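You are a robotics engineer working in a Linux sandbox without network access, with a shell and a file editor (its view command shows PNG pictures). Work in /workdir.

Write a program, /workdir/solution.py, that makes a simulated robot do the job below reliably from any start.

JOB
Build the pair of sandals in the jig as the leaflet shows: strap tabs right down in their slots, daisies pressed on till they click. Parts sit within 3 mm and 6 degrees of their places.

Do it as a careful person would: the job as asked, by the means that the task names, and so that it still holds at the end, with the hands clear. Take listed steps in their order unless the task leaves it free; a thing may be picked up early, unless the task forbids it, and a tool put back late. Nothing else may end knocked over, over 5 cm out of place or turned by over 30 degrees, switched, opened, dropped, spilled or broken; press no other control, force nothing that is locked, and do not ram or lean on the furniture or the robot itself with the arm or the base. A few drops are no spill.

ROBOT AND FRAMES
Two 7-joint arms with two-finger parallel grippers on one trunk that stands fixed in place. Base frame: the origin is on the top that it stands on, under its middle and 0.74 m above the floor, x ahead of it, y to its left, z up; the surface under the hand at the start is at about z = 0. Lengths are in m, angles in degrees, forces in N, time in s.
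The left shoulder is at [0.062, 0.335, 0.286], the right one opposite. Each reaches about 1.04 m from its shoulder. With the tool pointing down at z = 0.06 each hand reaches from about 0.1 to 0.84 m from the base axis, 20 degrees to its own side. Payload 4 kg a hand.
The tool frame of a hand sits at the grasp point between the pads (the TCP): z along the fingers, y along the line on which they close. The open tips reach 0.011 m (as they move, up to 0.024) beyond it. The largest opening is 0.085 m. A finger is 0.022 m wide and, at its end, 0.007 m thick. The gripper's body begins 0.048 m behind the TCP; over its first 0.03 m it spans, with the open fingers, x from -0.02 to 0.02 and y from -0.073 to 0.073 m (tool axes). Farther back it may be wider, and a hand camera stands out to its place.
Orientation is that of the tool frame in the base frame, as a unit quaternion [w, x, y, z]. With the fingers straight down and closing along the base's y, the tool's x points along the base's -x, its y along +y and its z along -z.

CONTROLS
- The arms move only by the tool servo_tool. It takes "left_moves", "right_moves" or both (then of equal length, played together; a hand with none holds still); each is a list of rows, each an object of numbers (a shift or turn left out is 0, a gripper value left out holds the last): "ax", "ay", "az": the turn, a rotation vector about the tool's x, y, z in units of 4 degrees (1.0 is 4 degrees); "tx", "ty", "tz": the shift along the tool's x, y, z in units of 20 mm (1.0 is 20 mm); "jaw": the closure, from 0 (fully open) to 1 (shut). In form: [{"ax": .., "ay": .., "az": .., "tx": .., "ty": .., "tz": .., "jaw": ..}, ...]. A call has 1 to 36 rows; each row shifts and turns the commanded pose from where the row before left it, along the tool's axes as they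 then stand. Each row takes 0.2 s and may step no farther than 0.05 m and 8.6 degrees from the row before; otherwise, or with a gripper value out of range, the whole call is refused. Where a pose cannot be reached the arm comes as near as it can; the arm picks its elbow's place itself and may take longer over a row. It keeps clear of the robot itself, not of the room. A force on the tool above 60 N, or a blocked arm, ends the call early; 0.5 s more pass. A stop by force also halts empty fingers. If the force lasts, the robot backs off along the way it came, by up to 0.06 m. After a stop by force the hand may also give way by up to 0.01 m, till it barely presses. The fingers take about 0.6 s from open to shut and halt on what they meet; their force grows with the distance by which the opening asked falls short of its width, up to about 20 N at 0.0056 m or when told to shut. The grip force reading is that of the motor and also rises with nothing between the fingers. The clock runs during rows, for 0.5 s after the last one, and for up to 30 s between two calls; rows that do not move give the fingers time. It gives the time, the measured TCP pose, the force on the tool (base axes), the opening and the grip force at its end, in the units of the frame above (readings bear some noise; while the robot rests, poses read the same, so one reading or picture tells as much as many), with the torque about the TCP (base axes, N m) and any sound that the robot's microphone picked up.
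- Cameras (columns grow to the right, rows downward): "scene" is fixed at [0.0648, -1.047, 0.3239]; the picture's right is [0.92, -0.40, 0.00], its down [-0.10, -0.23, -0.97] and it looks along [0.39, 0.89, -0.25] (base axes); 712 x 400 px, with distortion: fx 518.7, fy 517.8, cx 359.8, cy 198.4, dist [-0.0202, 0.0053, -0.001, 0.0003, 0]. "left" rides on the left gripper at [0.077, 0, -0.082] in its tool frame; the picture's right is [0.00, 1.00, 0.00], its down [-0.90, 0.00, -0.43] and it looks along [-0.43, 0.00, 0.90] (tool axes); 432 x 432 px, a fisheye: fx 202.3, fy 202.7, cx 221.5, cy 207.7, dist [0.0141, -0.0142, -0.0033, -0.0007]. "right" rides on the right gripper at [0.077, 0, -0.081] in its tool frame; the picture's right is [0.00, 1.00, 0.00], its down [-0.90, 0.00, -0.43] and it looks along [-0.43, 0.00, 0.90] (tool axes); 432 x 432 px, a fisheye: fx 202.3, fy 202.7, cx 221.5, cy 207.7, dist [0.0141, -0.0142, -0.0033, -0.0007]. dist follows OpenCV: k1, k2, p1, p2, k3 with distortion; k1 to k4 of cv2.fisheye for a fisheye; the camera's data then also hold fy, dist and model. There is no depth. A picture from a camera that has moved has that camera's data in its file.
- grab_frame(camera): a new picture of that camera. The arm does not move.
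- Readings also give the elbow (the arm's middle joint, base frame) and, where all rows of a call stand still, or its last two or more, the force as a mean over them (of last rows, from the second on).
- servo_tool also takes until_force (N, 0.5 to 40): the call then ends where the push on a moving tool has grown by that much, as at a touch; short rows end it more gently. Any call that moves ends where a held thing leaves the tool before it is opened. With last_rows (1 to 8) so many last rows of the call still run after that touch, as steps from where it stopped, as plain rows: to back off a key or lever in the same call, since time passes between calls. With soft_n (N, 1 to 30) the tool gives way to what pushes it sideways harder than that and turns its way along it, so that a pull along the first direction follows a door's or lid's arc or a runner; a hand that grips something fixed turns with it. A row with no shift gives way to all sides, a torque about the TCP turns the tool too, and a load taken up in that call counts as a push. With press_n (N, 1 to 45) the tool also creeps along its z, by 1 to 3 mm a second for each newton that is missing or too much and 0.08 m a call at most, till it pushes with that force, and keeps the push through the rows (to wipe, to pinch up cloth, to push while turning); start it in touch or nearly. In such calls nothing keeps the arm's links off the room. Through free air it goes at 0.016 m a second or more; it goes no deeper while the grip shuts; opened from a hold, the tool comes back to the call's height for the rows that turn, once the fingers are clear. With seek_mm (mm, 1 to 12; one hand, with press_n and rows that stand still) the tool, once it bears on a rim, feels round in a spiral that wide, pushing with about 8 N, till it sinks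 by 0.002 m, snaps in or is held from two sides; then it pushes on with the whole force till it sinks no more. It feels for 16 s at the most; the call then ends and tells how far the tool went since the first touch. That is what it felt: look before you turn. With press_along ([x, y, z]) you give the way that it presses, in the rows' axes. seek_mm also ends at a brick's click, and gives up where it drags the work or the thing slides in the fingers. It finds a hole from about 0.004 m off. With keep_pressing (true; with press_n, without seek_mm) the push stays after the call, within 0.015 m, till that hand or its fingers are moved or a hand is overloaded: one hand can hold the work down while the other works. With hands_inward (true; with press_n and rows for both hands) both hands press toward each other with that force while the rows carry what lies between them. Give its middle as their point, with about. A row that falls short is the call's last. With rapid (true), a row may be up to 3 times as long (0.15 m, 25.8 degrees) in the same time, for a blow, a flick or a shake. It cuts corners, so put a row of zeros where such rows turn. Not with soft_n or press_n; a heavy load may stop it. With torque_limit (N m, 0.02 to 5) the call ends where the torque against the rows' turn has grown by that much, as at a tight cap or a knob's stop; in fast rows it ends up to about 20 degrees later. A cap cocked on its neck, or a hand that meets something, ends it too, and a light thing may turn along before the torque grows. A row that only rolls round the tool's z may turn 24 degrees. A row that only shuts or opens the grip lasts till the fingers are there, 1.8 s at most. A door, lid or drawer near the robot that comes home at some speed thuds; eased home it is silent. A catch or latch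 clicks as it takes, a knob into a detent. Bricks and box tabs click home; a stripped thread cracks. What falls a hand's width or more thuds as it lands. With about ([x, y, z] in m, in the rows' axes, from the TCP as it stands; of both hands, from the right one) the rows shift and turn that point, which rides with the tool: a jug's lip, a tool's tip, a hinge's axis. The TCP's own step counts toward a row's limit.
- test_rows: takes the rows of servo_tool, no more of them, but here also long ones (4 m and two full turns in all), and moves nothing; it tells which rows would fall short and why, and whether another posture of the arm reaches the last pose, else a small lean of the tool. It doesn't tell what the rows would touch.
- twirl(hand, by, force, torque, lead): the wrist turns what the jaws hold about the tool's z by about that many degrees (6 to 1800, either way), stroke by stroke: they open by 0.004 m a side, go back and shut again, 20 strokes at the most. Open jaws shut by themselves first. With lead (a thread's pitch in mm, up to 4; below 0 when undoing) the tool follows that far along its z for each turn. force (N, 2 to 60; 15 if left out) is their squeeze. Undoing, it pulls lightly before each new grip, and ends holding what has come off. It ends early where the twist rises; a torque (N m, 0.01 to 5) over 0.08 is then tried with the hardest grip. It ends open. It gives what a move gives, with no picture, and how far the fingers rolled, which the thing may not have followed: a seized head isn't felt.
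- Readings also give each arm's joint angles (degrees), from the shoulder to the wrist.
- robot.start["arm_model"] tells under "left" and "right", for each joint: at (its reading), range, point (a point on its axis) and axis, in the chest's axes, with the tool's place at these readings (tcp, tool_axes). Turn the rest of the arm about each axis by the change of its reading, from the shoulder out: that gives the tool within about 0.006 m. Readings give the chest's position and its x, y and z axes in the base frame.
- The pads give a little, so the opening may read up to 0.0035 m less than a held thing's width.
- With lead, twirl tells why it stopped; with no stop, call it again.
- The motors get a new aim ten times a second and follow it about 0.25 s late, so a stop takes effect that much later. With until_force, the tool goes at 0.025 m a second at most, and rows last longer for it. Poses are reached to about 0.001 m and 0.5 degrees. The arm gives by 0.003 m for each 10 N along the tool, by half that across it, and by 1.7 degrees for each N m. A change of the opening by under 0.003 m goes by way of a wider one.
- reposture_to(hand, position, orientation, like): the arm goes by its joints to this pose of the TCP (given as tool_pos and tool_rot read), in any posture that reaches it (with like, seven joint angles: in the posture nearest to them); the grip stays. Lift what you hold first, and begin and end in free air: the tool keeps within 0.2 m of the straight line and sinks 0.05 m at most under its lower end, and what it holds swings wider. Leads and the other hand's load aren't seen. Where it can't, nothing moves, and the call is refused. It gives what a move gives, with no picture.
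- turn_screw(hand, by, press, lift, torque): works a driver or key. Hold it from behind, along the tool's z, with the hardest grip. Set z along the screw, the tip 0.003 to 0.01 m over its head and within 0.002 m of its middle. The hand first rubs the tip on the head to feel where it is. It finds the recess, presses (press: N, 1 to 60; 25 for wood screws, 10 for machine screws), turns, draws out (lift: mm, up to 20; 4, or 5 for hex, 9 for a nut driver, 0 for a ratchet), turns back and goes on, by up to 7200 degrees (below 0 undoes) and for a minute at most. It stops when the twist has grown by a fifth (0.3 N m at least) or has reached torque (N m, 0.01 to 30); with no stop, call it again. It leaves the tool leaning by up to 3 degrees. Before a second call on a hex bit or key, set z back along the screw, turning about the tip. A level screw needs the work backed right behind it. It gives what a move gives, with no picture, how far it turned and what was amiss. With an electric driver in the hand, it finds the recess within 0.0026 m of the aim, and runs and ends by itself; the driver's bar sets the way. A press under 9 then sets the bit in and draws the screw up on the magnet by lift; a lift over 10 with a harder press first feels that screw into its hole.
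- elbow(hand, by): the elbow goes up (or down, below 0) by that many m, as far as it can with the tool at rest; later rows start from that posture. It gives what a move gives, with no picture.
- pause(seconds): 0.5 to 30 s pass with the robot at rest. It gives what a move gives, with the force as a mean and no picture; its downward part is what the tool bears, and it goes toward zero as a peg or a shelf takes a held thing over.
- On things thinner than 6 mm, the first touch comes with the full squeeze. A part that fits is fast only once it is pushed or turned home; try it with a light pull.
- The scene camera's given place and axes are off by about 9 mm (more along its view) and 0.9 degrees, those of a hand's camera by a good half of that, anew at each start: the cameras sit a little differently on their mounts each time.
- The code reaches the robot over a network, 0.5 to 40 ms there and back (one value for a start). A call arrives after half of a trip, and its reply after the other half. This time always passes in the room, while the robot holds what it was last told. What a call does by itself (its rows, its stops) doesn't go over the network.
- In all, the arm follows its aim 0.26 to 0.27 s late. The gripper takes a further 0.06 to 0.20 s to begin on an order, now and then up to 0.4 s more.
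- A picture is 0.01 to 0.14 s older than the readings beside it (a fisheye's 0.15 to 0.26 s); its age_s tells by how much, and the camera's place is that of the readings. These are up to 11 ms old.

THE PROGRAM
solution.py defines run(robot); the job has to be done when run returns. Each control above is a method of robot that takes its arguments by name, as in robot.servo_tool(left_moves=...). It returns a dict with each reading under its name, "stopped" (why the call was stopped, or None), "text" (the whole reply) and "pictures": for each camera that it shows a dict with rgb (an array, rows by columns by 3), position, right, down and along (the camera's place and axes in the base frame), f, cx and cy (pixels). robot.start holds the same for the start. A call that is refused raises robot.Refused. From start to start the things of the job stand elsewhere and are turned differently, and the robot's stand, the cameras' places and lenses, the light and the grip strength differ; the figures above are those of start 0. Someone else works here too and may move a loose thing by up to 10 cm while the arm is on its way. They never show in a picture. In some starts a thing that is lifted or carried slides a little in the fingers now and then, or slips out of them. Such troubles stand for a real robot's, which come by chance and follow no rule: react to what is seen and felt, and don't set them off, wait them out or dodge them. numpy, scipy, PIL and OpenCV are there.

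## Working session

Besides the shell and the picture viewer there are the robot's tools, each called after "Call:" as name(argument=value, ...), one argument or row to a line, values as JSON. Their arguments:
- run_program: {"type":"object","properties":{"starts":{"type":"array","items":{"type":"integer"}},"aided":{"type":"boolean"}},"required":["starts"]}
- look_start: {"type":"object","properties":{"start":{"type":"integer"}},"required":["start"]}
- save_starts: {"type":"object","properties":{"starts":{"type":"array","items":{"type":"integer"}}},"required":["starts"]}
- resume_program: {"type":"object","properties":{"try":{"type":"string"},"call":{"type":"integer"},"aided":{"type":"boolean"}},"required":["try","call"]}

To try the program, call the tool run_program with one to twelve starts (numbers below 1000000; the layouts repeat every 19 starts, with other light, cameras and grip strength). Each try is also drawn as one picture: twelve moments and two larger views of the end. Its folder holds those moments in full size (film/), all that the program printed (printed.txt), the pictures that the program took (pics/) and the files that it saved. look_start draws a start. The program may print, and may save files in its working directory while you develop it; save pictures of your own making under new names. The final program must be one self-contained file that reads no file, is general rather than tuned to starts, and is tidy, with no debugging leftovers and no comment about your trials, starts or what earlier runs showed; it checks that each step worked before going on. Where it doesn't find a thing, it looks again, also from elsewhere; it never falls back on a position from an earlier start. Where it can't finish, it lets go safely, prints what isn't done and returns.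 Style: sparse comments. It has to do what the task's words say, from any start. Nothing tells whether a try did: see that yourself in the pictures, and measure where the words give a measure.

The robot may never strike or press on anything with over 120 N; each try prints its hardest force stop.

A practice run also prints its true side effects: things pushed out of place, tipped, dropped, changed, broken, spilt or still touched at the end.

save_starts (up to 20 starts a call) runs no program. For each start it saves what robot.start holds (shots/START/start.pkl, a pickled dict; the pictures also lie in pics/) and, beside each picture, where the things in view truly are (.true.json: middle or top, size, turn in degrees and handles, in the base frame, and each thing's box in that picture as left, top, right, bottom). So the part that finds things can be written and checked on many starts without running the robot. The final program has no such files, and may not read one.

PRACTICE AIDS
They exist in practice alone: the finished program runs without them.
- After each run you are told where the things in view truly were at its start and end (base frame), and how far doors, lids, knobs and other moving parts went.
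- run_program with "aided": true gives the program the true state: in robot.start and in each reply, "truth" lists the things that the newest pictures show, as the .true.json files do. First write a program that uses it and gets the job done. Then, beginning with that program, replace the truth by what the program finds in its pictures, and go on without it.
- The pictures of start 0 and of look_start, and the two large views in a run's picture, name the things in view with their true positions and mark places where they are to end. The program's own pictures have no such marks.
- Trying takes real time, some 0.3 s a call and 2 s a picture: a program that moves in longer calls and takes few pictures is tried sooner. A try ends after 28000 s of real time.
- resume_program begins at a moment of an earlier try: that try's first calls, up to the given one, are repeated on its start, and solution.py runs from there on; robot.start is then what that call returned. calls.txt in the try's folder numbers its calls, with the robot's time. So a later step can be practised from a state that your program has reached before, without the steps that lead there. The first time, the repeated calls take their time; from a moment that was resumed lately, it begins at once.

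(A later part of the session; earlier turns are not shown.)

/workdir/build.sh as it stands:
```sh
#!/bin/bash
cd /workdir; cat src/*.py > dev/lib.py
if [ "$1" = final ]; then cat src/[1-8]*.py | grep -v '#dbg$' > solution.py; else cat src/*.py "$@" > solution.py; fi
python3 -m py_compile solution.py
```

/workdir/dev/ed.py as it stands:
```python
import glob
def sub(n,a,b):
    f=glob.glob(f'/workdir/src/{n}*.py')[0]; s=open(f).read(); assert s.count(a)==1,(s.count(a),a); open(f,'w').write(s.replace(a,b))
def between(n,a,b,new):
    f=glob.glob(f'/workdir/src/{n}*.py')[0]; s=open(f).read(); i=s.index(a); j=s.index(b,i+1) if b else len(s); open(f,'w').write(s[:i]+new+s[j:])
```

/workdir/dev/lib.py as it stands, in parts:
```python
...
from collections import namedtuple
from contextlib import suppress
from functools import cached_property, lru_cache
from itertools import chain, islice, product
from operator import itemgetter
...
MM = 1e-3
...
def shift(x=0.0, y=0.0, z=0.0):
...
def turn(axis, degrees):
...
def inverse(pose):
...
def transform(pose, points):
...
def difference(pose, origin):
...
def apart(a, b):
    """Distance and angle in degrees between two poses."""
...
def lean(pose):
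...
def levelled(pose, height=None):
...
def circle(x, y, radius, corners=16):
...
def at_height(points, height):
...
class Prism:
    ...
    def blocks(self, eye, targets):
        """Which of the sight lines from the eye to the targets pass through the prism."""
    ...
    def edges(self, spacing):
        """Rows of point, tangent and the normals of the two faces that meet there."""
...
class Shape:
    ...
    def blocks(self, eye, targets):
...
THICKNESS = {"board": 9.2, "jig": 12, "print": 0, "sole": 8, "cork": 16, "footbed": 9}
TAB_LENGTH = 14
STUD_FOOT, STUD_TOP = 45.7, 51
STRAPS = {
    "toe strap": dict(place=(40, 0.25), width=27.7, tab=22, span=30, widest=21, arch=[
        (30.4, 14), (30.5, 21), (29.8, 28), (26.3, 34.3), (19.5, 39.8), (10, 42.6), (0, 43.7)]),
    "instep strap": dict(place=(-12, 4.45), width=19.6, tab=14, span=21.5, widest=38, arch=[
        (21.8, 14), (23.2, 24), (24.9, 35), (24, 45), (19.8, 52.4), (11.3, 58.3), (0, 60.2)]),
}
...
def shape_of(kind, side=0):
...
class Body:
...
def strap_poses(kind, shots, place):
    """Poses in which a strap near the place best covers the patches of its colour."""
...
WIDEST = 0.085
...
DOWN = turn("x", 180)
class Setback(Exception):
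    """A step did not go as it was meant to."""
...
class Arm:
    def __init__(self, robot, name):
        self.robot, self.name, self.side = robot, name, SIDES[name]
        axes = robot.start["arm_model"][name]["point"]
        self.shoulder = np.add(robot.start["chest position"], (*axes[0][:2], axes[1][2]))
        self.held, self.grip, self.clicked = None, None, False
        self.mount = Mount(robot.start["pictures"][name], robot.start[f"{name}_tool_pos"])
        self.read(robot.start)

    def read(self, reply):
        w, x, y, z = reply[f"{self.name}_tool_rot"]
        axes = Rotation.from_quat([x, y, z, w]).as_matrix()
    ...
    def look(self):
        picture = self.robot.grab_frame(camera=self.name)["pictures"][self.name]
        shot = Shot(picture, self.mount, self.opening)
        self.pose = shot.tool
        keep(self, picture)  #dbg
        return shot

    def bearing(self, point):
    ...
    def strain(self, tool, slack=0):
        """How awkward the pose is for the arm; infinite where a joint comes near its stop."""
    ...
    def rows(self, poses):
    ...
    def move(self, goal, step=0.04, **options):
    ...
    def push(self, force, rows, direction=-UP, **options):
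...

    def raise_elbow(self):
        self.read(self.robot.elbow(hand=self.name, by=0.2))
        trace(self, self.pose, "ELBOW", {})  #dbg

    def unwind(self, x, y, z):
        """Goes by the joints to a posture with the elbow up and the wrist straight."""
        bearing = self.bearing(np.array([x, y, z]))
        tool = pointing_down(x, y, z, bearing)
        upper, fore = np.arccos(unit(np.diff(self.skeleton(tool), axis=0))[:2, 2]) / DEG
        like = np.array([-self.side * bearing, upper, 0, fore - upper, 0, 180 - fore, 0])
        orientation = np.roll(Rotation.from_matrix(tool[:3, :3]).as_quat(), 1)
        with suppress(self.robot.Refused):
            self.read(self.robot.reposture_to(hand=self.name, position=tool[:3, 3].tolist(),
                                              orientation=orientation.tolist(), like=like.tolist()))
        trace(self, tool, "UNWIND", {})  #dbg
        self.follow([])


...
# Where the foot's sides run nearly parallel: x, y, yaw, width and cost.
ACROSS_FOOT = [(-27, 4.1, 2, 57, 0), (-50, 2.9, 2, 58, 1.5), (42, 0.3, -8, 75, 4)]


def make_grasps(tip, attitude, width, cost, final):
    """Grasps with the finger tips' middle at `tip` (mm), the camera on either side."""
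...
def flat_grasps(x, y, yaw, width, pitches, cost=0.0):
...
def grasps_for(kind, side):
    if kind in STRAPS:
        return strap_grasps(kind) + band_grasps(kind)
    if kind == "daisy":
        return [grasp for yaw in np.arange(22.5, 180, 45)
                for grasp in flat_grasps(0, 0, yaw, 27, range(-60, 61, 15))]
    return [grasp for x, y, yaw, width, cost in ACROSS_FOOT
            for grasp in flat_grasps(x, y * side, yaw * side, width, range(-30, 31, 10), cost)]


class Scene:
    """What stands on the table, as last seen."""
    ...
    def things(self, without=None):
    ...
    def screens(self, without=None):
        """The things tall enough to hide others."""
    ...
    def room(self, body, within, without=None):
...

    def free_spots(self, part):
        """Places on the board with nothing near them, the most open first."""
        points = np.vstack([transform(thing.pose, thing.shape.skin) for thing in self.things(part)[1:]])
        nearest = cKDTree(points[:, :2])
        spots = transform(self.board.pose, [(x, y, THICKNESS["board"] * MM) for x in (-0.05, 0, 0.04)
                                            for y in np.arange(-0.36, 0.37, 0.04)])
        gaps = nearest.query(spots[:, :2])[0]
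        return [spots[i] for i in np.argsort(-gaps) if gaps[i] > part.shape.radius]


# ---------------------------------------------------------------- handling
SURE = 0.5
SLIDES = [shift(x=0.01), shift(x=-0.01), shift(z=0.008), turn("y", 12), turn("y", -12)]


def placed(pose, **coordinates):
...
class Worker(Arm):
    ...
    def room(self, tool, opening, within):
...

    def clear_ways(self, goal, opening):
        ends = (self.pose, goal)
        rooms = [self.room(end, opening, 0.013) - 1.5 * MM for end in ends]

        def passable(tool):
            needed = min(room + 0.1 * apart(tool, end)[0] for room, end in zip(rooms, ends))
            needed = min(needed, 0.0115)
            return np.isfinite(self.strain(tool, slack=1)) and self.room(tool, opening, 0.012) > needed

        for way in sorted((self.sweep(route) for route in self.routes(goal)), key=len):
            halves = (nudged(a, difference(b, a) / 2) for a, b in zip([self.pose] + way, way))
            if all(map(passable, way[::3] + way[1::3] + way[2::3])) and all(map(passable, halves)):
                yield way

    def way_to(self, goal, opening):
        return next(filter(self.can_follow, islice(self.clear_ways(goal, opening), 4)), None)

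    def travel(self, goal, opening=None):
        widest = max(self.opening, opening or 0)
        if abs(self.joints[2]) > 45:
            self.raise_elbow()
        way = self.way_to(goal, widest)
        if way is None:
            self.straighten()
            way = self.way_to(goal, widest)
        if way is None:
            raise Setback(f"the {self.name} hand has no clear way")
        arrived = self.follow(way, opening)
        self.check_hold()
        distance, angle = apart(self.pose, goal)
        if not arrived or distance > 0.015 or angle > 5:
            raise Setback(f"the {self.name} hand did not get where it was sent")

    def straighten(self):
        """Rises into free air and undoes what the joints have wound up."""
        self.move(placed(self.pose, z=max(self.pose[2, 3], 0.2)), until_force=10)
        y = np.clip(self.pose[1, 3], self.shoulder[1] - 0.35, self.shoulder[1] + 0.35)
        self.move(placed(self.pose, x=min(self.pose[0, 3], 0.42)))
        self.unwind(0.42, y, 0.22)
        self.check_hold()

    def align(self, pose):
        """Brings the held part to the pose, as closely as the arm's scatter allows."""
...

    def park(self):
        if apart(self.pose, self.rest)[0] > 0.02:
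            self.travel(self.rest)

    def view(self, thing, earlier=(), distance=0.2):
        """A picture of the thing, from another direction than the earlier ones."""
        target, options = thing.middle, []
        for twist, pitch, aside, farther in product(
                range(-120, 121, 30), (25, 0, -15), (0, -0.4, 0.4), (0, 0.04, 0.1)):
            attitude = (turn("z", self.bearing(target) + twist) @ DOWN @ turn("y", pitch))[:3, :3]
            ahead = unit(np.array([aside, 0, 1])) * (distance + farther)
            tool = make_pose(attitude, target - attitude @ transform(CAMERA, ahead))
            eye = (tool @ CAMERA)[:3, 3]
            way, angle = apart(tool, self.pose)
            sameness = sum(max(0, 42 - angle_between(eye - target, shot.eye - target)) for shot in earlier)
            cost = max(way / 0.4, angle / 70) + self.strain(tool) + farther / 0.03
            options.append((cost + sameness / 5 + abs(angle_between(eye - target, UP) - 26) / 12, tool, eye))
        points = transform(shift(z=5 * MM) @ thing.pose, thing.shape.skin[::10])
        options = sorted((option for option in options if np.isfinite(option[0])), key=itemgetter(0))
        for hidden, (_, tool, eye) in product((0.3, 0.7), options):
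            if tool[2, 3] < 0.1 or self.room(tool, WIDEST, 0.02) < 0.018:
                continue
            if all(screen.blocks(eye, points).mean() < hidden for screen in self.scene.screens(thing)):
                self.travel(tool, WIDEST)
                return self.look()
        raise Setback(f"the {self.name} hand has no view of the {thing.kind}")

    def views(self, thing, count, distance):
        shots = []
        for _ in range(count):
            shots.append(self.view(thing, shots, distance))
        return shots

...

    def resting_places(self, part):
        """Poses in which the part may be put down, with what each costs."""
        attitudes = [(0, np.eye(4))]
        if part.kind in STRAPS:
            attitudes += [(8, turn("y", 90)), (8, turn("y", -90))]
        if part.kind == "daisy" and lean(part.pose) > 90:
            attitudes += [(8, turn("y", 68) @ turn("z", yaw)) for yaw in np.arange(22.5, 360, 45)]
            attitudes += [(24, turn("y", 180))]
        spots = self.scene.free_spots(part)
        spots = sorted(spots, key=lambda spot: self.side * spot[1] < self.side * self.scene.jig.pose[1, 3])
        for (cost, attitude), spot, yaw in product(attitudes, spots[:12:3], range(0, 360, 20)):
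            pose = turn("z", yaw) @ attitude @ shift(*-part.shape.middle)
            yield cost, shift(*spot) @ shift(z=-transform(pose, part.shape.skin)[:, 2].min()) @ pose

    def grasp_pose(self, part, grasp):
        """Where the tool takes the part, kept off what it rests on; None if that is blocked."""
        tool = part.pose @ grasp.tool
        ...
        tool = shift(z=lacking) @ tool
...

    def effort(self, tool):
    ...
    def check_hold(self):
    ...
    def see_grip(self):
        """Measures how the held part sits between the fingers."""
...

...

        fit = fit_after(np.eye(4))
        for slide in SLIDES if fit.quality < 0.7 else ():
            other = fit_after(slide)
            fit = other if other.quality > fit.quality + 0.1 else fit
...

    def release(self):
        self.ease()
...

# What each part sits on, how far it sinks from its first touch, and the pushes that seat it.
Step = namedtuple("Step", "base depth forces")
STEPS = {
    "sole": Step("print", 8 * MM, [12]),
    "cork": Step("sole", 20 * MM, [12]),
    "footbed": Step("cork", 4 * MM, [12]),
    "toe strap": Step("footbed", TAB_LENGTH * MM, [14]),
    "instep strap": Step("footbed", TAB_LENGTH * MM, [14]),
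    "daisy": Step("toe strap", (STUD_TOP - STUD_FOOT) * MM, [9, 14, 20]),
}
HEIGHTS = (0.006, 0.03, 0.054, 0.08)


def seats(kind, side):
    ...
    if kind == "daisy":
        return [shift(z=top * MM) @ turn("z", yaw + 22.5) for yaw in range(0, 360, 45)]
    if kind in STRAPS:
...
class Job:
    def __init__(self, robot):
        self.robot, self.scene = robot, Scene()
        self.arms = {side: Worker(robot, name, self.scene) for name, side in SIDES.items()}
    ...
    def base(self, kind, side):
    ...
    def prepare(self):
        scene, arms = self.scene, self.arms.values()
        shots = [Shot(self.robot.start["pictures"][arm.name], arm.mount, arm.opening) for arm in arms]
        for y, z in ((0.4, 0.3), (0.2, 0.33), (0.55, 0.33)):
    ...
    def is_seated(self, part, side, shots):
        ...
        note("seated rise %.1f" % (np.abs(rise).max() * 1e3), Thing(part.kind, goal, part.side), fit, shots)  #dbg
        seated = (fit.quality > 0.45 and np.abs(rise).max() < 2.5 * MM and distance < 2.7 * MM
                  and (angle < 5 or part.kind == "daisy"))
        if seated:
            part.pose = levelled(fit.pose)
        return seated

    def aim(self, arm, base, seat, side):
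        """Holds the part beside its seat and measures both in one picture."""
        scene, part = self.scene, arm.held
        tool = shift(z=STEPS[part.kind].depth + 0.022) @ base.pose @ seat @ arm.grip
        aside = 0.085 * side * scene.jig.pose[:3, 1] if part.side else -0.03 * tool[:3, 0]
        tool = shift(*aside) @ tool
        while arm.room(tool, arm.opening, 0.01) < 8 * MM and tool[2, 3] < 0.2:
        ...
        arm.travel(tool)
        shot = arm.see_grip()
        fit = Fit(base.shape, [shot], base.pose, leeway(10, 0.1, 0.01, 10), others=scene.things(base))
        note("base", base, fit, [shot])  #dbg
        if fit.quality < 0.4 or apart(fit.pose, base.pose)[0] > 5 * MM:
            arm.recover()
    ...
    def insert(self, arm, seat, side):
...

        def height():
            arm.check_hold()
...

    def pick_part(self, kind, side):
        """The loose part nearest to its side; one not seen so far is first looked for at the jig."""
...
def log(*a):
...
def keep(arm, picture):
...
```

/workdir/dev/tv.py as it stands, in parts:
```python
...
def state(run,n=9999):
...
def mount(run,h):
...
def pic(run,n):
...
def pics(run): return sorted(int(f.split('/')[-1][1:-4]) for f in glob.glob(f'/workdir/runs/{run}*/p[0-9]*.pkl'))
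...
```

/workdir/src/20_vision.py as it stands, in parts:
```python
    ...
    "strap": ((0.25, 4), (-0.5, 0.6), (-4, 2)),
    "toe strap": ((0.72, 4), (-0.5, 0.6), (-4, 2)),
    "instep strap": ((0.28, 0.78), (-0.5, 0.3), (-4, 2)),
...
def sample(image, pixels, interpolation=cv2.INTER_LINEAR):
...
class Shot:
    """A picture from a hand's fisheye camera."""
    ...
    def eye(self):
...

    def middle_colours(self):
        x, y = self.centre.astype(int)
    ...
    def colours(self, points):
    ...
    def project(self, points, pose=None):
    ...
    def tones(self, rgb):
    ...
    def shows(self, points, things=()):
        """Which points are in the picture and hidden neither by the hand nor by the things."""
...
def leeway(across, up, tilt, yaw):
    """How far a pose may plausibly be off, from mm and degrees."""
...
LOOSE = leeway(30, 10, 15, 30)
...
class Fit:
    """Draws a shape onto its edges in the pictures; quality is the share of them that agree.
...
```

```bash
cd /workdir && cat > /tmp/t.py <<'E'
import sys;sys.path.insert(0,'/workdir/dev')
from tv import *
best=[]
for run in ['015_start38','015_start39','015_start40','015_start47','015_start50','013_start26']:
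    L=state(run,0)['leaflet'][1]
    F=L@shift(x=-.0965)@turn('y',28)
    for u in (0,-.135):
        c=transform(F,[(0,u+du,.05+dv) for du in(-.04,.04) for dv in(-.03,.03)])
        for n in pics(run):
            s=pic(run,n)
            if s.shows(c).all():
                d=s.eye-c.mean(0); best.append((u,-(d@-F[:3,0])/np.linalg.norm(d)**3,run,n,F))
ims=[]
for u in (0,-.135):
    for _,_,run,n,F in sorted([b for b in best if b[0]==u],key=lambda b:b[1])[:2]:
        s=pic(run,n); U,V=np.meshgrid(np.linspace(u+.07,u-.07,700),np.linspace(.1,0,500))
        ims.append(sample(s.rgb,s.project(transform(F,np.stack([0*U,U,V],-1))),cv2.INTER_CUBIC)[...,::-1].clip(0,255).astype(np.uint8))
cv2.imwrite('v/a.png',np.vstack([np.hstack(ims[::2]),np.hstack(ims[1::2])]))
E
python3 -u /tmp/t.py
```

```text
(no output)
```

View /workdir/v/a.png

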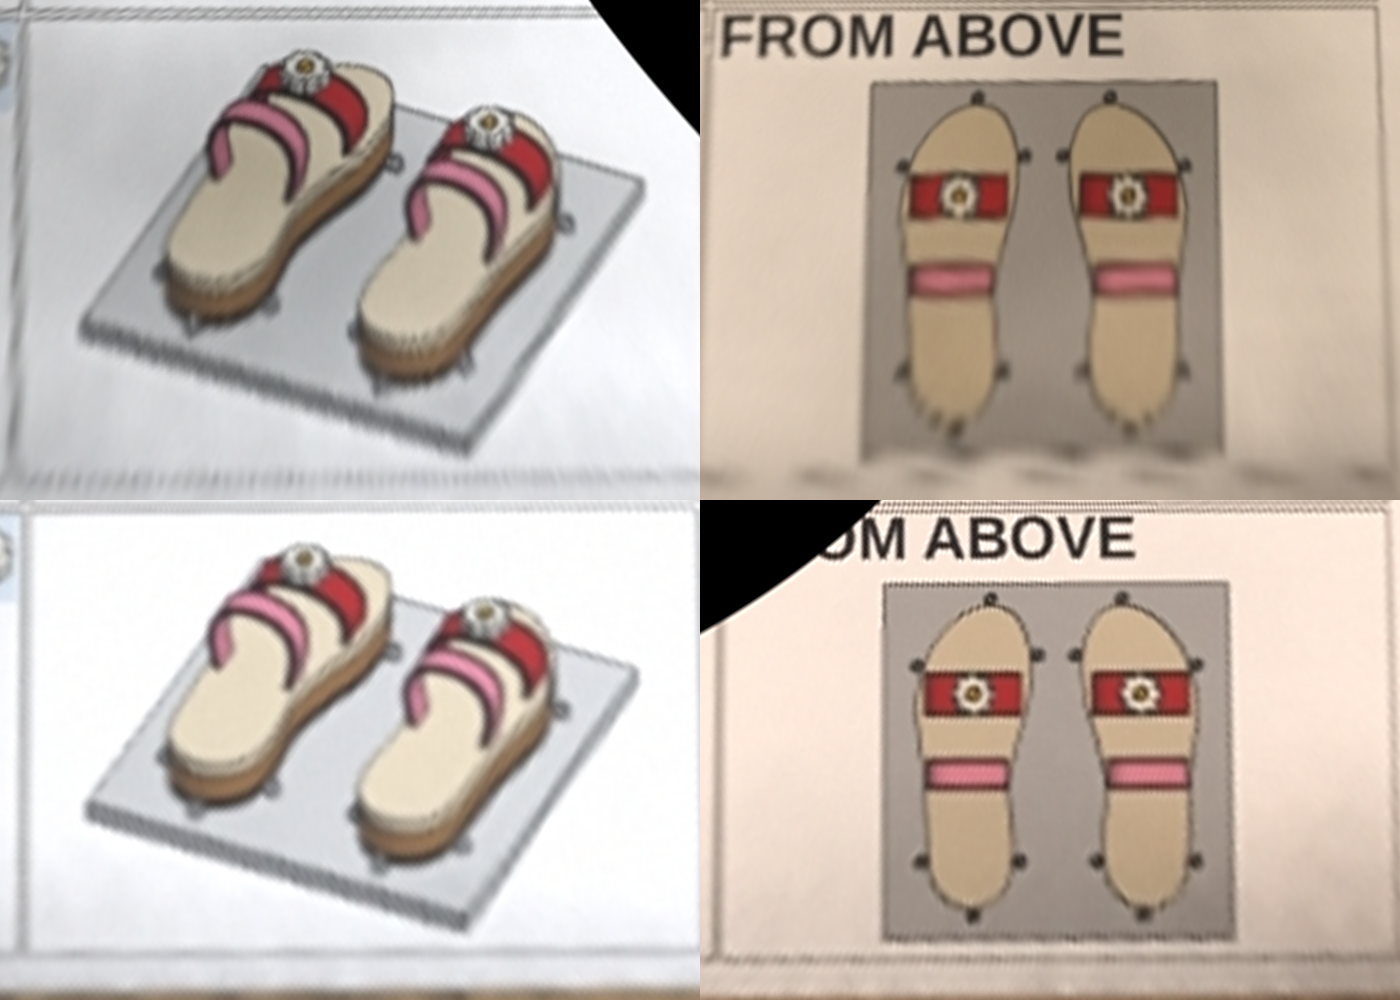

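```bash
cd /workdir && python3 - <<'E'
import cv2,numpy as np
from scipy.ndimage import map_coordinates as mc
im=cv2.imread('v/a.png').astype(float)[...,1]
a=np.arange(160)*2*np.pi/160
for c in [(958.5,197),(1128,197),(973,693),(1140,693)]:
    print([ '%.0f@%.0f'%(abs(z),np.degrees(np.angle(z))/8) for r in (13,15,17,19) for z in [(mc(im,[c[1]-r*np.cos(a),c[0]+r*np.sin(a)],order=1)*np.exp(8j*a)).mean()]])
E
```

```text
['1@-7', '1@-1', '3@-1', '4@-2']
['3@1', '5@-0', '7@-0', '6@-0']
['3@-2', '7@-1', '10@-1', '11@-0']
['5@0', '9@1', '11@1', '11@1']
```

```bash
cd /workdir && ./L 015_start50 72 112; ./L 015_start50 408 460 | grep -v -E 'grip|width|hover'; ./L 015_start47 470 506 | cut -c1-200; cat > /tmp/t.py <<'E'
import sys;sys.path.insert(0,'/workdir/dev')
from tv import *
def near(run,n,k): return [pic(run,m).rgb[...,::-1].astype(np.uint8) for m in [m for m in pics(run) if m<=n][-k:]]
ims=near('015_start50',79,1)+near('015_start50',416,2)+near('015_start50',453,2)+near('015_start47',494,2)+near('015_start47',500,1)
cv2.imwrite('v/a.png',np.vstack([np.hstack(ims[:4]),np.hstack(ims[4:])]))
E
python3 /tmp/t.py
```

```text
 74 158 width 0.0567 0.057 off 1.4 0.2
 76 159 grip [ 0.6 0.1 0.3 0.1 -0.2 0.2] q 0.94
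 79 166 grip [ 0. 0. 0.1 -0. -0.1 0. ] q 0.93
 79 166 base print [236.4 -152.3 21.2] yaw 177.6 lean 0.0 d [0. 0. 0. 0. 0. 0.] q 0.00
 80 166 grip [-0. 0. -0. 0. 0. -0.] q 0.92
 83 170 grip [-0. 0. -0.1 0.1 -0. -0. ] q 0.94
 85 173 . left 7 {'until_force': 2.5} err 3.5 0.5 [372. 273.1 32. ] F [-0.8 -0.3 -0.1] w 56.7 stopped in row 5: touch
 97 191 SETBACK the print is no longer where it was
 103 202 locate sole [363.1 249.6 9.1] yaw -99.7 lean 0.2 d [-0.4 0.4 -0.7 0.3 0.3 0.3] q 0.94
 103 202 grasp cost 0.2 tilt 0->0 open 75 0
 106 208 hover sole [363.6 250.1 9.1] yaw -99.8 lean 0.2 d [ 0.5 0.5 0. -0.1 0.1 -0.1] q 0.95
 109 215 width 0.0569 0.057 off 0.1 -0.1
 111 217 grip [-0.1 0.4 0.6 -0.4 -0.1 0.4] q 0.88
 112 218 . left ELBOW err 0.0 0.0 [372.3 274.8 55.2] F [-0.2 0. -1. ] w 56.9 left hand out of reach, approached as far as the arm can: row 1
 416 632 locate toe strap [535.3 227.1 14.7] yaw 50.4 lean 89.1 d [-0. -0.6 0. -1. -1.2 -0.5] q 0.09
 416 632 sightings []
 425 645 sightings [('[535.1 227.3 13.6] yaw 48.8 lean 91.4', '0.67')]
 431 655 locate toe strap [535.2 226.9 14.3] yaw 50.1 lean 89.8 d [ 0.1 -0.5 0.7 2. -0.2 0.2] q 0.72
 431 655 grasp cost 8.7 tilt 0->0 open 81 None
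 445 672 . left 7 {'until_force': 2.5} err 4.1 0.2 [318.6 163.9 32. ] F [ 0.3 -0.2 0.2] w 64.5 stopped in row 5: touch
 453 679 locate toe strap [302.8 150.3 24.3] yaw 39.5 lean 90.7 d [-1.2 -0.7 0.3 -0.7 0.1 -0.1] q 0.34
 453 679 sightings [('[302.8 150.3 24.3] yaw 39.5 lean 90.7', '0.76')]
 459 687 locate toe strap [302.6 150.5 23.4] yaw 39.2 lean 89.4 d [-0.1 0.2 -0.9 0.8 -1. -0.2] q 0.86
 459 687 grasp cost 8.8 tilt 29->30 open 81 None
 471 682 . left ELBOW err 0.0 0.0 [324.7 -46.8 157. ] F [-0.5 0.5 -0.2] w 63.4 left hand out of reach, approached as far as the arm can: row 1
 475 685 . left ELBOW err 0.0 0.0 [323.8 -45.5 144.3] F [ 0.2 -0.4 -0.5] w 85.2 left hand out of reach, approached as far as the arm can: row 1
 476 685 TEST left hand would fall short: row 2, 3, 4, 5, 6 (row 2: the arm would meet the robot's body; short by 0.011 m and 6.0 degrees; another posture of the arm reaches the last pose)
 477 685 TEST left hand would fall short: row 2, 3, 4, 5, 6, 7 (row 2: the arm would meet the robot's body; short by 0.009 m and 5.0 degrees; another posture of the arm reaches the last pose)
 478 685 TEST left hand would fall short: row 3, 4, 5, 6, 7, 8, 9 (row 3: the arm would meet the robot's body; short by 0.001 m and 6.0 degrees; another posture of the arm reaches the last pose)
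 479 685 TEST left hand would fall short: row 1, 2, 5, 6, 7, 8, 9 (row 1: joint 6, 7 at its end (1 is at the shoulder); short by 0.036 m and 0.0 degrees; another posture of the arm reaches the last po
 480 687 . left 4 {'until_force': 10} err 39.1 0.6 [324.4 -45.3 160.9] F [ 0.4 -0.3 -0.1] w 85.2 left hand out of reach, approached as far as the arm can: row 1 (row 1: joint 6, 7 at its end (1 is at 
 482 705 . left UNWIND err 0.6 0.4 [419.9 -20.4 220.4] F [-0.4 -0.6 -0.7] w 85.2 
 486 708 seated rise 0.5 instep strap [325.3 -47.2 39.8] yaw 178.6 lean 0.0 d [ 0.1 0.7 -0.5 0. 0. 0. ] q 0.77
 486 708 ===== instep strap -1
 494 721 locate instep strap [307.4 -91.6 20.2] yaw 72.3 lean 60.2 d [-32. 18.3 11. 19.6 60.6 64.8] q 0.00
 494 721 sightings [('[457.2 -259.8 119.3] yaw 45.7 lean 112.1', '0.58'), ('[451.4 -427.5 34.5] yaw 104.1 lean 88.4', '0.52'), ('[462.3 -294.5 92.7] yaw 31.2 lean 105.9', '0.46'), ('[450.4 -383.4 50.2
 500 730 locate instep strap [452.7 -267.2 119.8] yaw 49.3 lean 111.4 d [-4.5 -7.4 0.5 -0.2 1.3 5.1] q 0.00
 506 737 locate instep strap [413.9 -424.2 19.4] yaw 15.3 lean 89.9 d [-37.6 3.3 -15.2 -2. -0. -87.4] q 0.74
 506 737 grasp cost 2.0 tilt 30->60 open 70 None
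```

View /workdir/v/a.png

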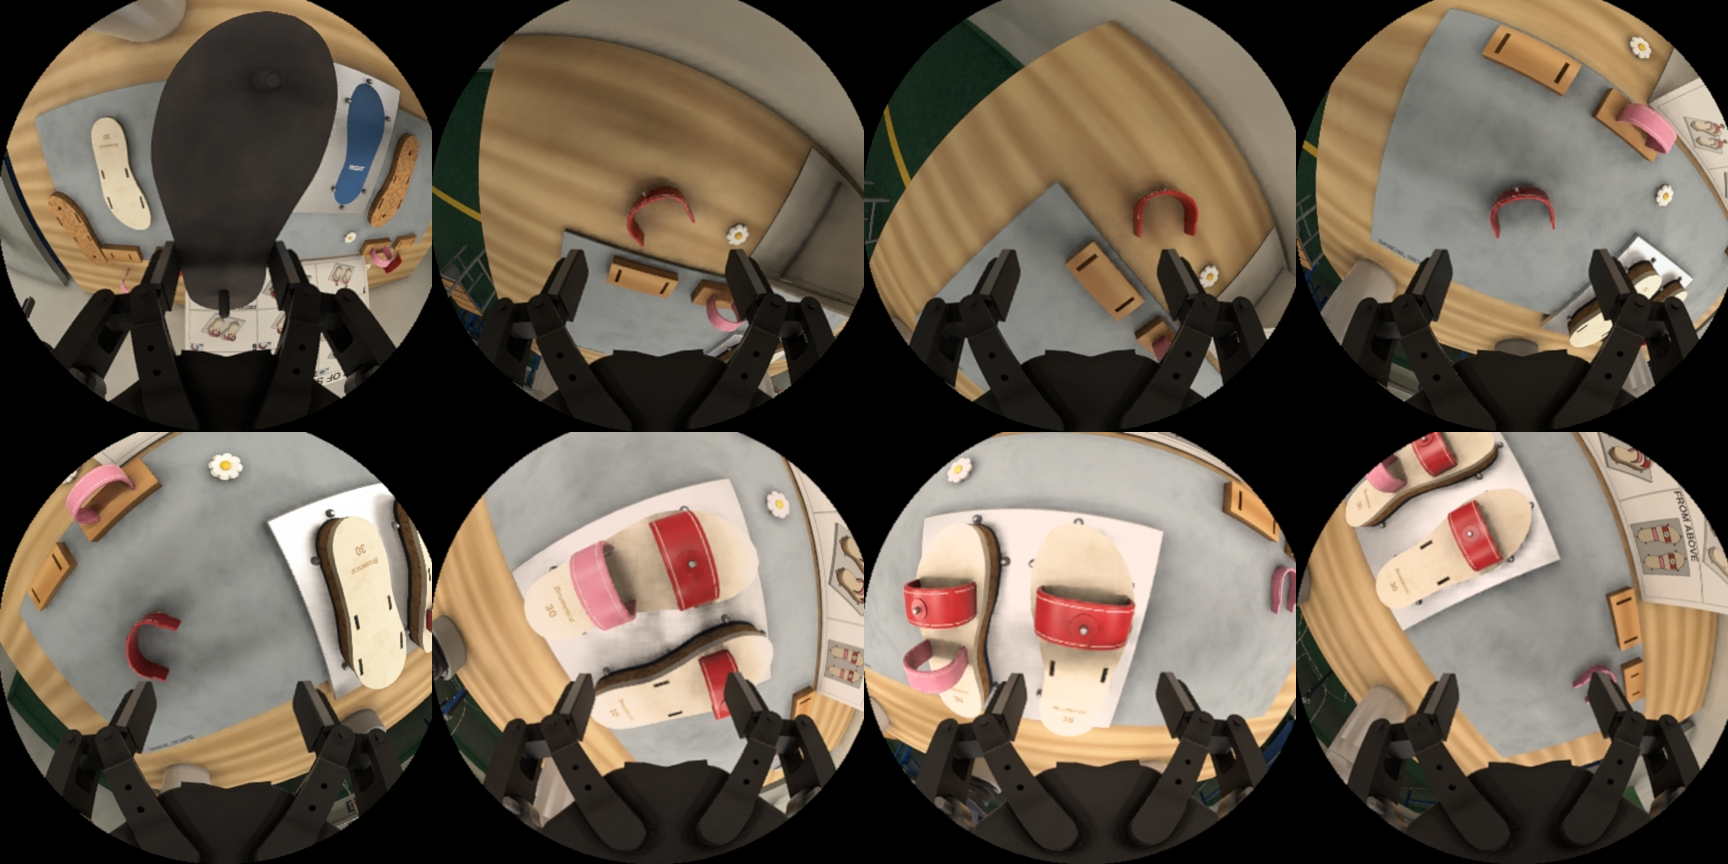

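```bash
cd /workdir && awk '$1>=386 && $1<=482' runs/015_start47/log.txt | grep ' \. left' | sed -E 's/^ *([0-9]+).* left ([A-Z0-9]+).*err [0-9. ]*(\[[^]]*\]).* J (\[[^]]*\]).*/\1 \2 \3 \4/' | tr -s ' ' | sed -E 's/\.[0-9]?//g' | awk 'NR%2==0 || /ELB/' | paste - - ; for r in 38 39 40 47 50; do grep -c ELBOW runs/015_start$r/log.txt; done | tr '\n' ' '; cat > /tmp/t.py <<'E'
import sys,re;sys.path.insert(0,'/workdir/dev')
from tv import *
for run in ['013_start26','015_start38','015_start39','015_start40','015_start47','015_start50']:
    out={'toe':[],'instep':[]}
    for l in open(f'runs/{run}/log.txt'):
        m=re.match(r' *(\d+) +\d+ locate (toe|instep) strap \[(.*?)\] yaw (\S+) lean (\S+).*q (\S+)',l)
        if m and float(m[6])>0.05:
            n=int(m[1]); kind=m[2]+' strap'; sh=[pic(run,k) for k in [k for k in pics(run) if k<=n][-2:]]
            sp=shape_of(kind); P=strap_poses(kind,sh,np.array(m[3].split(),float)*MM+[0,0,.01])
            if not P: continue
            f=max((Fit(sp,sh,p,LOOSE,(6,4,3,2)) for p in P[:3]),key=lambda f:f.quality)
            if f.quality<.5 or len(out[m[2]])>7: continue
            for s in sh:
                t=s.tones(s.colours(transform(f.pose,sp.skin))); out[m[2]].append('%.2f/%.2f'%tuple(np.percentile(t[:,0],[50,80])))
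    print(run,out)
E
python3 /tmp/t.py | tr -d "',"
```

```text
389 8 [478 -57 108] [ 71 40 29 100 0 26 -47]	394 6 [462 63 152] [ 22 22 -11 125 22 2 -14]
399 8 [492 102 109] [ 52 30 21 119 11 11 -41]	404 4 [514 22 40 ] [ 48 49 24 129 26 -46 -24]
406 2 [516 20 34] [ 48 50 24 128 25 -46 -24]	411 10 [418 131 53] [ 15 48 26 132 86 -64 -5]
414 8 [411 131 35] [ 14 51 24 133 82 -65 1]	416 6 [400 180 82] [ 7 43 28 134 96 -66 -4]
420 ELBOW [412 116 132 ] [ 54 29 32 109 160 -48 -102]	425 11 [422 85 97] [ 73 56 53 85 159 -75 -121]
428 3 [415 114 36] [ 72 61 51 92 156 -65 -118]	430 5 [413 115 62] [ 73 58 52 92 158 -67 -119]
433 ELBOW [413 114 62] [ 64 51 34 91 173 -64 -133]	435 16 [412 146 73] [-51 71 -51 129 117 -14 -14]
438 7 [411 147 55] [-52 76 -49 128 118 -15 -11]	440 6 [400 209 84] [-55 63 -38 127 128 -32 -19]
445 11 [405 193 100] [ 61 35 56 119 139 -47 -160]	447 ELBOW [405 193 100] [ 49 29 37 119 153 -40 -175]
449 14 [413 129 129] [ 51 28 30 110 160 -46 -109]	452 3 [412 128 58] [ 47 36 25 114 154 -35 -105]
454 5 [413 128 82] [ 49 33 27 113 156 -39 -106]	459 ELBOW [294 -46 127] [ 104 72 101 104 111 -95 -175]
462 5 [325 -47 106] [ 98 73 97 101 108 -94 -173]	465 11 [326 -46 89] [ 98 74 96 102 107 -93 -174]
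467 3 [326 -46 89 ] [ 98 74 96 102 107 -92 -174]	469 2 [326 -47 88 ] [ 98 74 95 102 107 -92 -174]
471 ELBOW [324 -46 157 ] [ 98 68 101 98 113 -97 -176]	475 ELBOW [323 -45 144] [ 94 85 119 100 100 -117 -175]
481 3 [324 -45 160] [ 94 83 120 99 102 -118 -175]	
5 4 1 11 7 013_start26 {toe: [0.93/1.18 1.04/1.34 0.96/1.20 1.01/1.22] instep: [0.46/0.56 0.49/0.56 0.52/0.61 0.53/0.60]}
015_start38 {toe: [0.78/1.09 0.90/1.25 0.93/1.21 0.92/1.16] instep: [0.45/0.54 0.49/0.58 0.47/0.56 0.47/0.58 0.43/0.56 0.49/0.59 0.44/0.51 0.44/0.56]}
015_start39 {toe: [0.75/1.04 0.95/1.23 0.91/1.17 1.01/1.19] instep: [0.48/0.60 0.54/0.64 0.49/0.61 0.52/0.64 0.55/0.65 0.46/0.61 0.49/0.60 0.53/0.64]}
015_start40 {toe: [0.76/1.09 0.94/1.13 1.04/1.21 1.07/1.23 0.91/1.19 0.97/1.22] instep: [0.50/0.56 0.41/0.53 0.53/0.57 0.47/0.56]}
015_start47 {toe: [0.92/1.17 0.91/1.13] instep: [0.38/0.52 0.44/0.52 0.38/0.45 0.45/0.55 0.41/0.48 0.38/0.48 0.47/0.54 0.44/0.53]}
015_start50 {toe: [0.51/0.70 0.69/0.90 0.62/0.80 0.87/1.09 0.74/0.98 0.92/1.12 0.68/0.96 0.64/0.90] instep: [0.49/0.59 0.47/0.57 0.49/0.58 0.44/0.54]}
```

```bash
cd /workdir && grep -c arm_error src/*.py | tr '\n' ' ' && python3 - <<'E'
import sys;sys.path.insert(0,'dev')
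from ed import *
sub('10','from contextlib import suppress\n','from contextlib import suppress\nfrom copy import copy\n')
sub('20','''    def middle_colours(self):''','''    def taken_from(self, tool):
        other = copy(self)
        other.reported = tool @ self.mount.stated
        return other

    def middle_colours(self):''')
sub('20','"toe strap": ((0.72, 4), (-0.5, 0.6), (-4, 2))','"toe strap": ((0.6, 4), (-0.5, 0.6), (-4, -0.2))')
sub('40','''        shot = Shot(picture, self.mount, self.opening)
        self.pose = shot.tool
        keep(self, picture)  #dbg
        return shot
''','''        self.shot = Shot(picture, self.mount, self.opening)
        self.pose = self.shot.tool
        keep(self, picture)  #dbg
        return self.shot
''')
sub('40','''        self.read(robot.start)

''','''        self.read(robot.start)
        self.shot = Shot(robot.start["pictures"][name], self.mount, self.opening)

''')
between('40','    def raise_elbow','    def unwind','')
sub('70','shots = [Shot(self.robot.start["pictures"][arm.name], arm.mount, arm.opening) for arm in arms]','shots = [arm.shot for arm in arms]')
sub('70','self.robot, self.scene = robot, Scene()','self.scene = Scene()')
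sub('70','yaw + 22.5','yaw')
between('50','''        return [grasp for yaw in np.arange(22.5, 180, 45)''','    return [grasp for x, y','''        return [grasp for petal, (yaw, width, cost, steepest) in product(range(0, 180, 45), ACROSS_DAISY)
                for grasp in flat_grasps(0, 0, petal + yaw, width, range(-steepest, steepest + 1, 15), cost)]
''')
sub('50','''(42, 0.3, -8, 75, 4)]
''','''(42, 0.3, -8, 75, 4)]
# Yaw from a petal, width, cost and the steepest pitch.
ACROSS_DAISY = [(22.5, 27, 0, 60), (0, 28.4, 1.5, 30), (11, 28, 2, 15), (-11, 28, 2, 15)]
''')
between('50','    def free_spots',None,'''    def free_spots(self, part):
        """Places on the board with room for the part, and how much room is to spare."""
        points = np.vstack([transform(thing.pose, thing.shape.skin) for thing in self.things(part)[1:]])
        grid = product(np.arange(-0.08, 0.13, 0.04), np.arange(-0.4, 0.41, 0.04))
        spots = [(x, y) for x, y in grid
                 if min(self.board.shape.most[:2] - np.abs([x, y])) > 0.8 * part.shape.radius]
        spots = transform(self.board.pose, at_height(spots, THICKNESS["board"] * MM))
        spare = cKDTree(points[:, :2]).query(spots[:, :2])[0] - part.shape.radius
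        return [(spot, room) for spot, room in zip(spots, spare) if room > 0]
''')
sub('60','''SLIDES = [shift(x=0.01), shift(x=-0.01), shift(z=0.008), turn("y", 12), turn("y", -12)]
''','')
sub('60','''        for slide in SLIDES if fit.quality < 0.7 else ():
''','''        slides = [shift(x=0.01), shift(x=-0.01), shift(z=0.008), turn("y", 12), turn("y", -12)]
        for slide in slides if fit.quality < (0.45 if part.kind == "daisy" else 0.7) else ():
''')
between('60','    def clear_ways','        def passable','''    def clear_ways(self, goal, opening, margin):
        ends = (self.pose, goal)
        rooms = [self.room(end, opening, margin + 2 * MM) - 1.5 * MM for end in ends]

''')
between('60','            needed = min(room + 0.1','        for way in sorted','''            needed = min(margin, *(room + 0.1 * apart(tool, end)[0] for room, end in zip(rooms, ends)))
            return np.isfinite(self.strain(tool, slack=1)) and self.room(tool, opening, margin + MM) > needed

''')
between('60','    def way_to','        way = self.way_to(goal, widest)','''    def way_to(self, goal, opening):
        ways = (islice(self.clear_ways(goal, opening, margin), 3) for margin in (0.012, 0.005))
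        return next(filter(self.can_follow, chain(*ways)), None)

    def travel(self, goal, opening=None):
        widest = max(self.opening, opening or 0)
        if abs(self.joints[2]) > 55 or abs(self.joints[4]) > 100 and lean(goal @ DOWN) < 28:
            self.straighten()
''')
between('60','    def straighten','    def park','''    def straighten(self):
        """Rises into free air and undoes what the joints have wound up."""
        self.move(placed(self.pose, z=max(self.pose[2, 3], 0.22)), until_force=10)
        self.move(placed(self.pose, x=min(self.pose[0, 3], 0.42)))
        y = np.clip(self.pose[1, 3], self.shoulder[1] - 0.3, self.shoulder[1] + 0.3)
        self.unwind(0.42, y, 0.22)
        self.check_hold()

''')
between('60','        for hidden, (_, tool, eye) in product','    def views','''        usable = (tool for hidden, (_, tool, eye) in product((0.3, 0.7), options)
                  if tool[2, 3] > 0.1 and self.room(tool, WIDEST, 0.02) > 0.018
                  and all(screen.blocks(eye, points).mean() < hidden for screen in self.scene.screens(thing)))
        for tool in islice(usable, 0, 9, 4):
            with suppress(Setback):
                self.travel(tool, WIDEST)
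                return self.look()
        raise Setback(f"the {self.name} hand has no view of the {thing.kind}")

''')
between('60','    def resting_places','    def grasp_pose','''    def handy_spots(self, part):
        def merit(spot, room):
            across = max(0, self.side * (self.scene.jig.pose[1, 3] - spot[1]))
            return min(room, 0.08) - abs(np.linalg.norm((spot - self.shoulder)[:2]) - 0.38) - across

        spots = []
        for spot, _ in sorted(self.scene.free_spots(part), key=lambda free: -merit(*free)):
            if all(np.linalg.norm(spot - other) > 0.07 for other in spots):
                spots.append(spot)
        return spots[:4]

    def resting_places(self, part):
        """Poses in which the part may be put down, with what it costs to go on from there."""
        attitudes = [(0, np.eye(4))]
        if part.kind in STRAPS:
            attitudes += [(8, turn("y", 90)), (8, turn("y", -90))]
        if part.kind == "daisy" and lean(part.pose) > 90:
            attitudes += [(8, turn("y", 68) @ turn("z", yaw)) for yaw in np.arange(22.5, 360, 45)]
            attitudes += [(24, turn("y", 180))]
        righting = [grasp.tool for grasp in grasps_for(part.kind, part.side)[::2]
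                    if grasp.cost < 4 and lean(grasp.tool @ DOWN) < 50]
        for (cost, attitude), spot in product(attitudes, self.handy_spots(part)):
            pose = attitude @ shift(*-part.shape.middle)
            pose = shift(z=-transform(pose, part.shape.skin)[:, 2].min()) @ pose
            onward = [tool for tool in righting if cost and lean(attitude @ tool @ DOWN) < 50]
            for yaw in range(0, 360, 20):
                place = shift(*spot) @ turn("z", yaw) @ pose
                yield cost + min((self.effort(place @ tool) for tool in onward), default=0), place

''')
between('70','# What each part sits on','HEIGHTS =','''# What each part sits on, how far it sinks from its first touch, and the pushes that seat it.
Step = namedtuple("Step", "base depth forces")
STEPS = {
    "sole": Step("print", 8 * MM, [12]),
    "cork": Step("sole", 20 * MM, [12]),
    "footbed": Step("cork", 4 * MM, [12]),
    "toe strap": Step("footbed", TAB_LENGTH * MM, [14]),
    "instep strap": Step("footbed", TAB_LENGTH * MM, [14]),
    "daisy": Step("toe strap", (STUD_TOP - STUD_FOOT) * MM, [9, 14, 20]),
}
OFFSETS = [(0, 0), (0, 0), *circle(0, 0, 1.3 * MM, 6)]
''')
between('70','        seated = (fit.quality','    def aim','''        seated = (fit.quality > 0.45 and np.abs(rise).max() < 2.5 * MM
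                  and (distance < 3.5 * MM if part.kind == "daisy" else distance < 5 * MM and angle < 5))
        if seated:
            part.pose = levelled(fit.pose, goal[2, 3])
        return seated

''')
between('70','        tool = shift(z=STEPS[part.kind].depth + 0.022)','        shot = arm.see_grip()','''        arm.hold_beside(base, shift(z=STEPS[part.kind].depth + 0.022) @ base.pose @ seat)
''')
sub('70','''fit = Fit(base.shape, [shot], base.pose, leeway(10, 0.1, 0.01, 10), others=scene.things(base))''','''fit = Fit(base.shape, [shot], base.pose, leeway(10, 0.1, 0.01, 10), (9, 6, 3, 2), scene.things(base))''')
sub('70','apart(fit.pose, base.pose)[0] > 5 * MM','apart(fit.pose, base.pose)[0] > 8 * MM')
between('70','        def height():','    def pick_part','''        for offset in OFFSETS:
            self.aim(arm, base, seat, side)
            if arm.press_home(shift(*offset) @ base.pose @ seat, step.depth, step.forces):
                arm.release()
                return part.kind != "daisy" or arm.clicked
            log("RETRY")  #dbg
        raise Setback(f"the {part.kind} does not go home")

''')
sub('70','STEPS[part.kind]\n\n        for offset','STEPS[part.kind]\n        for offset')
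sub('60','''    def release(self):''','''    def hold_beside(self, base, above):
        """Carries the part to near the pose, but aside, so that the camera sees what is below."""
        points = transform(base.pose, base.shape.edges[0].rows[::3, 0])
        asides = [(-0.03, 0), (-0.03, 0.04), (-0.03, -0.04), (0, 0.04), (0, -0.04)]
        if self.held.side:
            asides = product((0, -0.03, 0.03), (0.085, -0.085, 0.12, -0.12))
        options = []
        for aside, rise in product(asides, (0, 0.02, 0.04, 0.07)):
            tool = shift(z=rise) @ above @ self.grip @ shift(*aside)
            if self.room(tool, self.opening, 0.01) > 8 * MM:
                seen = self.shot.taken_from(tool).shows(points, [Body(self.held.shape, tool @ inverse(self.grip))])
                way = np.linalg.norm(aside) + rise
                options.append((way / 0.01 + self.strain(tool, slack=0.5) - 10 * seen.mean(), tool))
        self.travel(min(options, key=itemgetter(0), default=(0, above @ self.grip))[1])

    def press_home(self, goal, depth, forces):
        """Lowers the held part into its seat; if it does not go in, lifts it off again."""
        def height():
            self.check_hold()
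            log("   at", np.round(difference(self.held.pose, goal) * [1e3, 1e3, 1e3, 57, 57, 57], 1), self.force)  #dbg
            return self.held.pose[2, 3] - goal[2, 3]

        # The arm strays less when it creeps under a light push than when it follows rows.
        self.travel(shift(z=depth + 0.012) @ goal @ self.grip)
        self.push(3, 5)
        self.see_grip()
        self.move(shift(z=depth + 3 * MM) @ goal @ self.grip, 2 * MM, still=0)
        self.clicked = False
        self.push(5, round(depth / (2 * MM)) + 5)
        for force in forces:
            if not self.clicked and height() < depth - MM:
                self.push(force, 6)
        if self.clicked if self.held.kind == "daisy" else height() < 2.2 * MM:
            return True
        self.move(shift(z=depth + 0.01 - height()) @ self.pose, 5 * MM)
        return False

    def release(self):''')
E
./build.sh; cat > /tmp/t.py <<'E'
import sys,re;sys.path.insert(0,'/workdir/dev')
from tv import *
for run in ['013_start26','015_start38','015_start39','015_start40','015_start47','015_start50']:
    out={'toe':[],'instep':[]}
    for l in open(f'runs/{run}/log.txt'):
        m=re.match(r' *(\d+) +\d+ locate (toe|instep) strap \[(.*?)\] yaw (\S+) lean (\S+).*q (\S+)',l)
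        if m and float(m[6])>0.05 and len(out[m[2]])<4:
            n=int(m[1]); kind=m[2]+' strap'; sh=[pic(run,k) for k in [k for k in pics(run) if k<=n][-2:]]
            sp=shape_of(kind); P=strap_poses(kind,sh,np.array(m[3].split(),float)*MM+[0,0,.01])
            if not P: out[m[2]].append('none'); continue
            f=max((Fit(sp,sh,p,LOOSE,(6,4,3,2)) for p in P[:3]),key=lambda f:f.quality)
            t=np.vstack([s.tones(s.colours(transform(f.pose,sp.skin))) for s in sh])
            out[m[2]].append('q%.2f:%.2f'%(f.quality,np.percentile(t[:,0]-.25*t[:,2],65)))
    print(run,out)
E
python3 /tmp/t.py | tr -d "',"
```

```text
src/10_geom.py:0 src/20_vision.py:0 src/30_find.py:0 src/40_arm.py:0 src/50_plan.py:0 src/60_work.py:0 src/70_task.py:0 src/90_dbg.py:0 013_start26 {toe: [q0.78:1.45 q0.73:1.44] instep: [q0.77:0.61 q0.81:0.71]}
015_start38 {toe: [q0.73:1.26 q0.67:1.36] instep: [q0.73:0.55 q0.82:0.65 q0.77:0.66 q0.77:0.62]}
015_start39 {toe: [q0.71:1.31 q0.73:1.39] instep: [q0.69:0.73 q0.62:0.70 q0.66:0.74 q0.64:0.73]}
015_start40 {toe: [q0.75:1.21 q0.33:1.39 q0.83:1.37] instep: [q0.66:0.60 q0.80:0.62]}
015_start47 {toe: [q0.36:1.43 q0.83:1.32] instep: [q0.73:0.58 q0.69:0.54 q0.69:0.54 q0.76:0.59]}
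015_start50 {toe: [q0.43:1.17 q0.75:0.98 q0.71:1.04 q0.77:1.09] instep: [q0.75:0.62 q0.61:0.63]}
```

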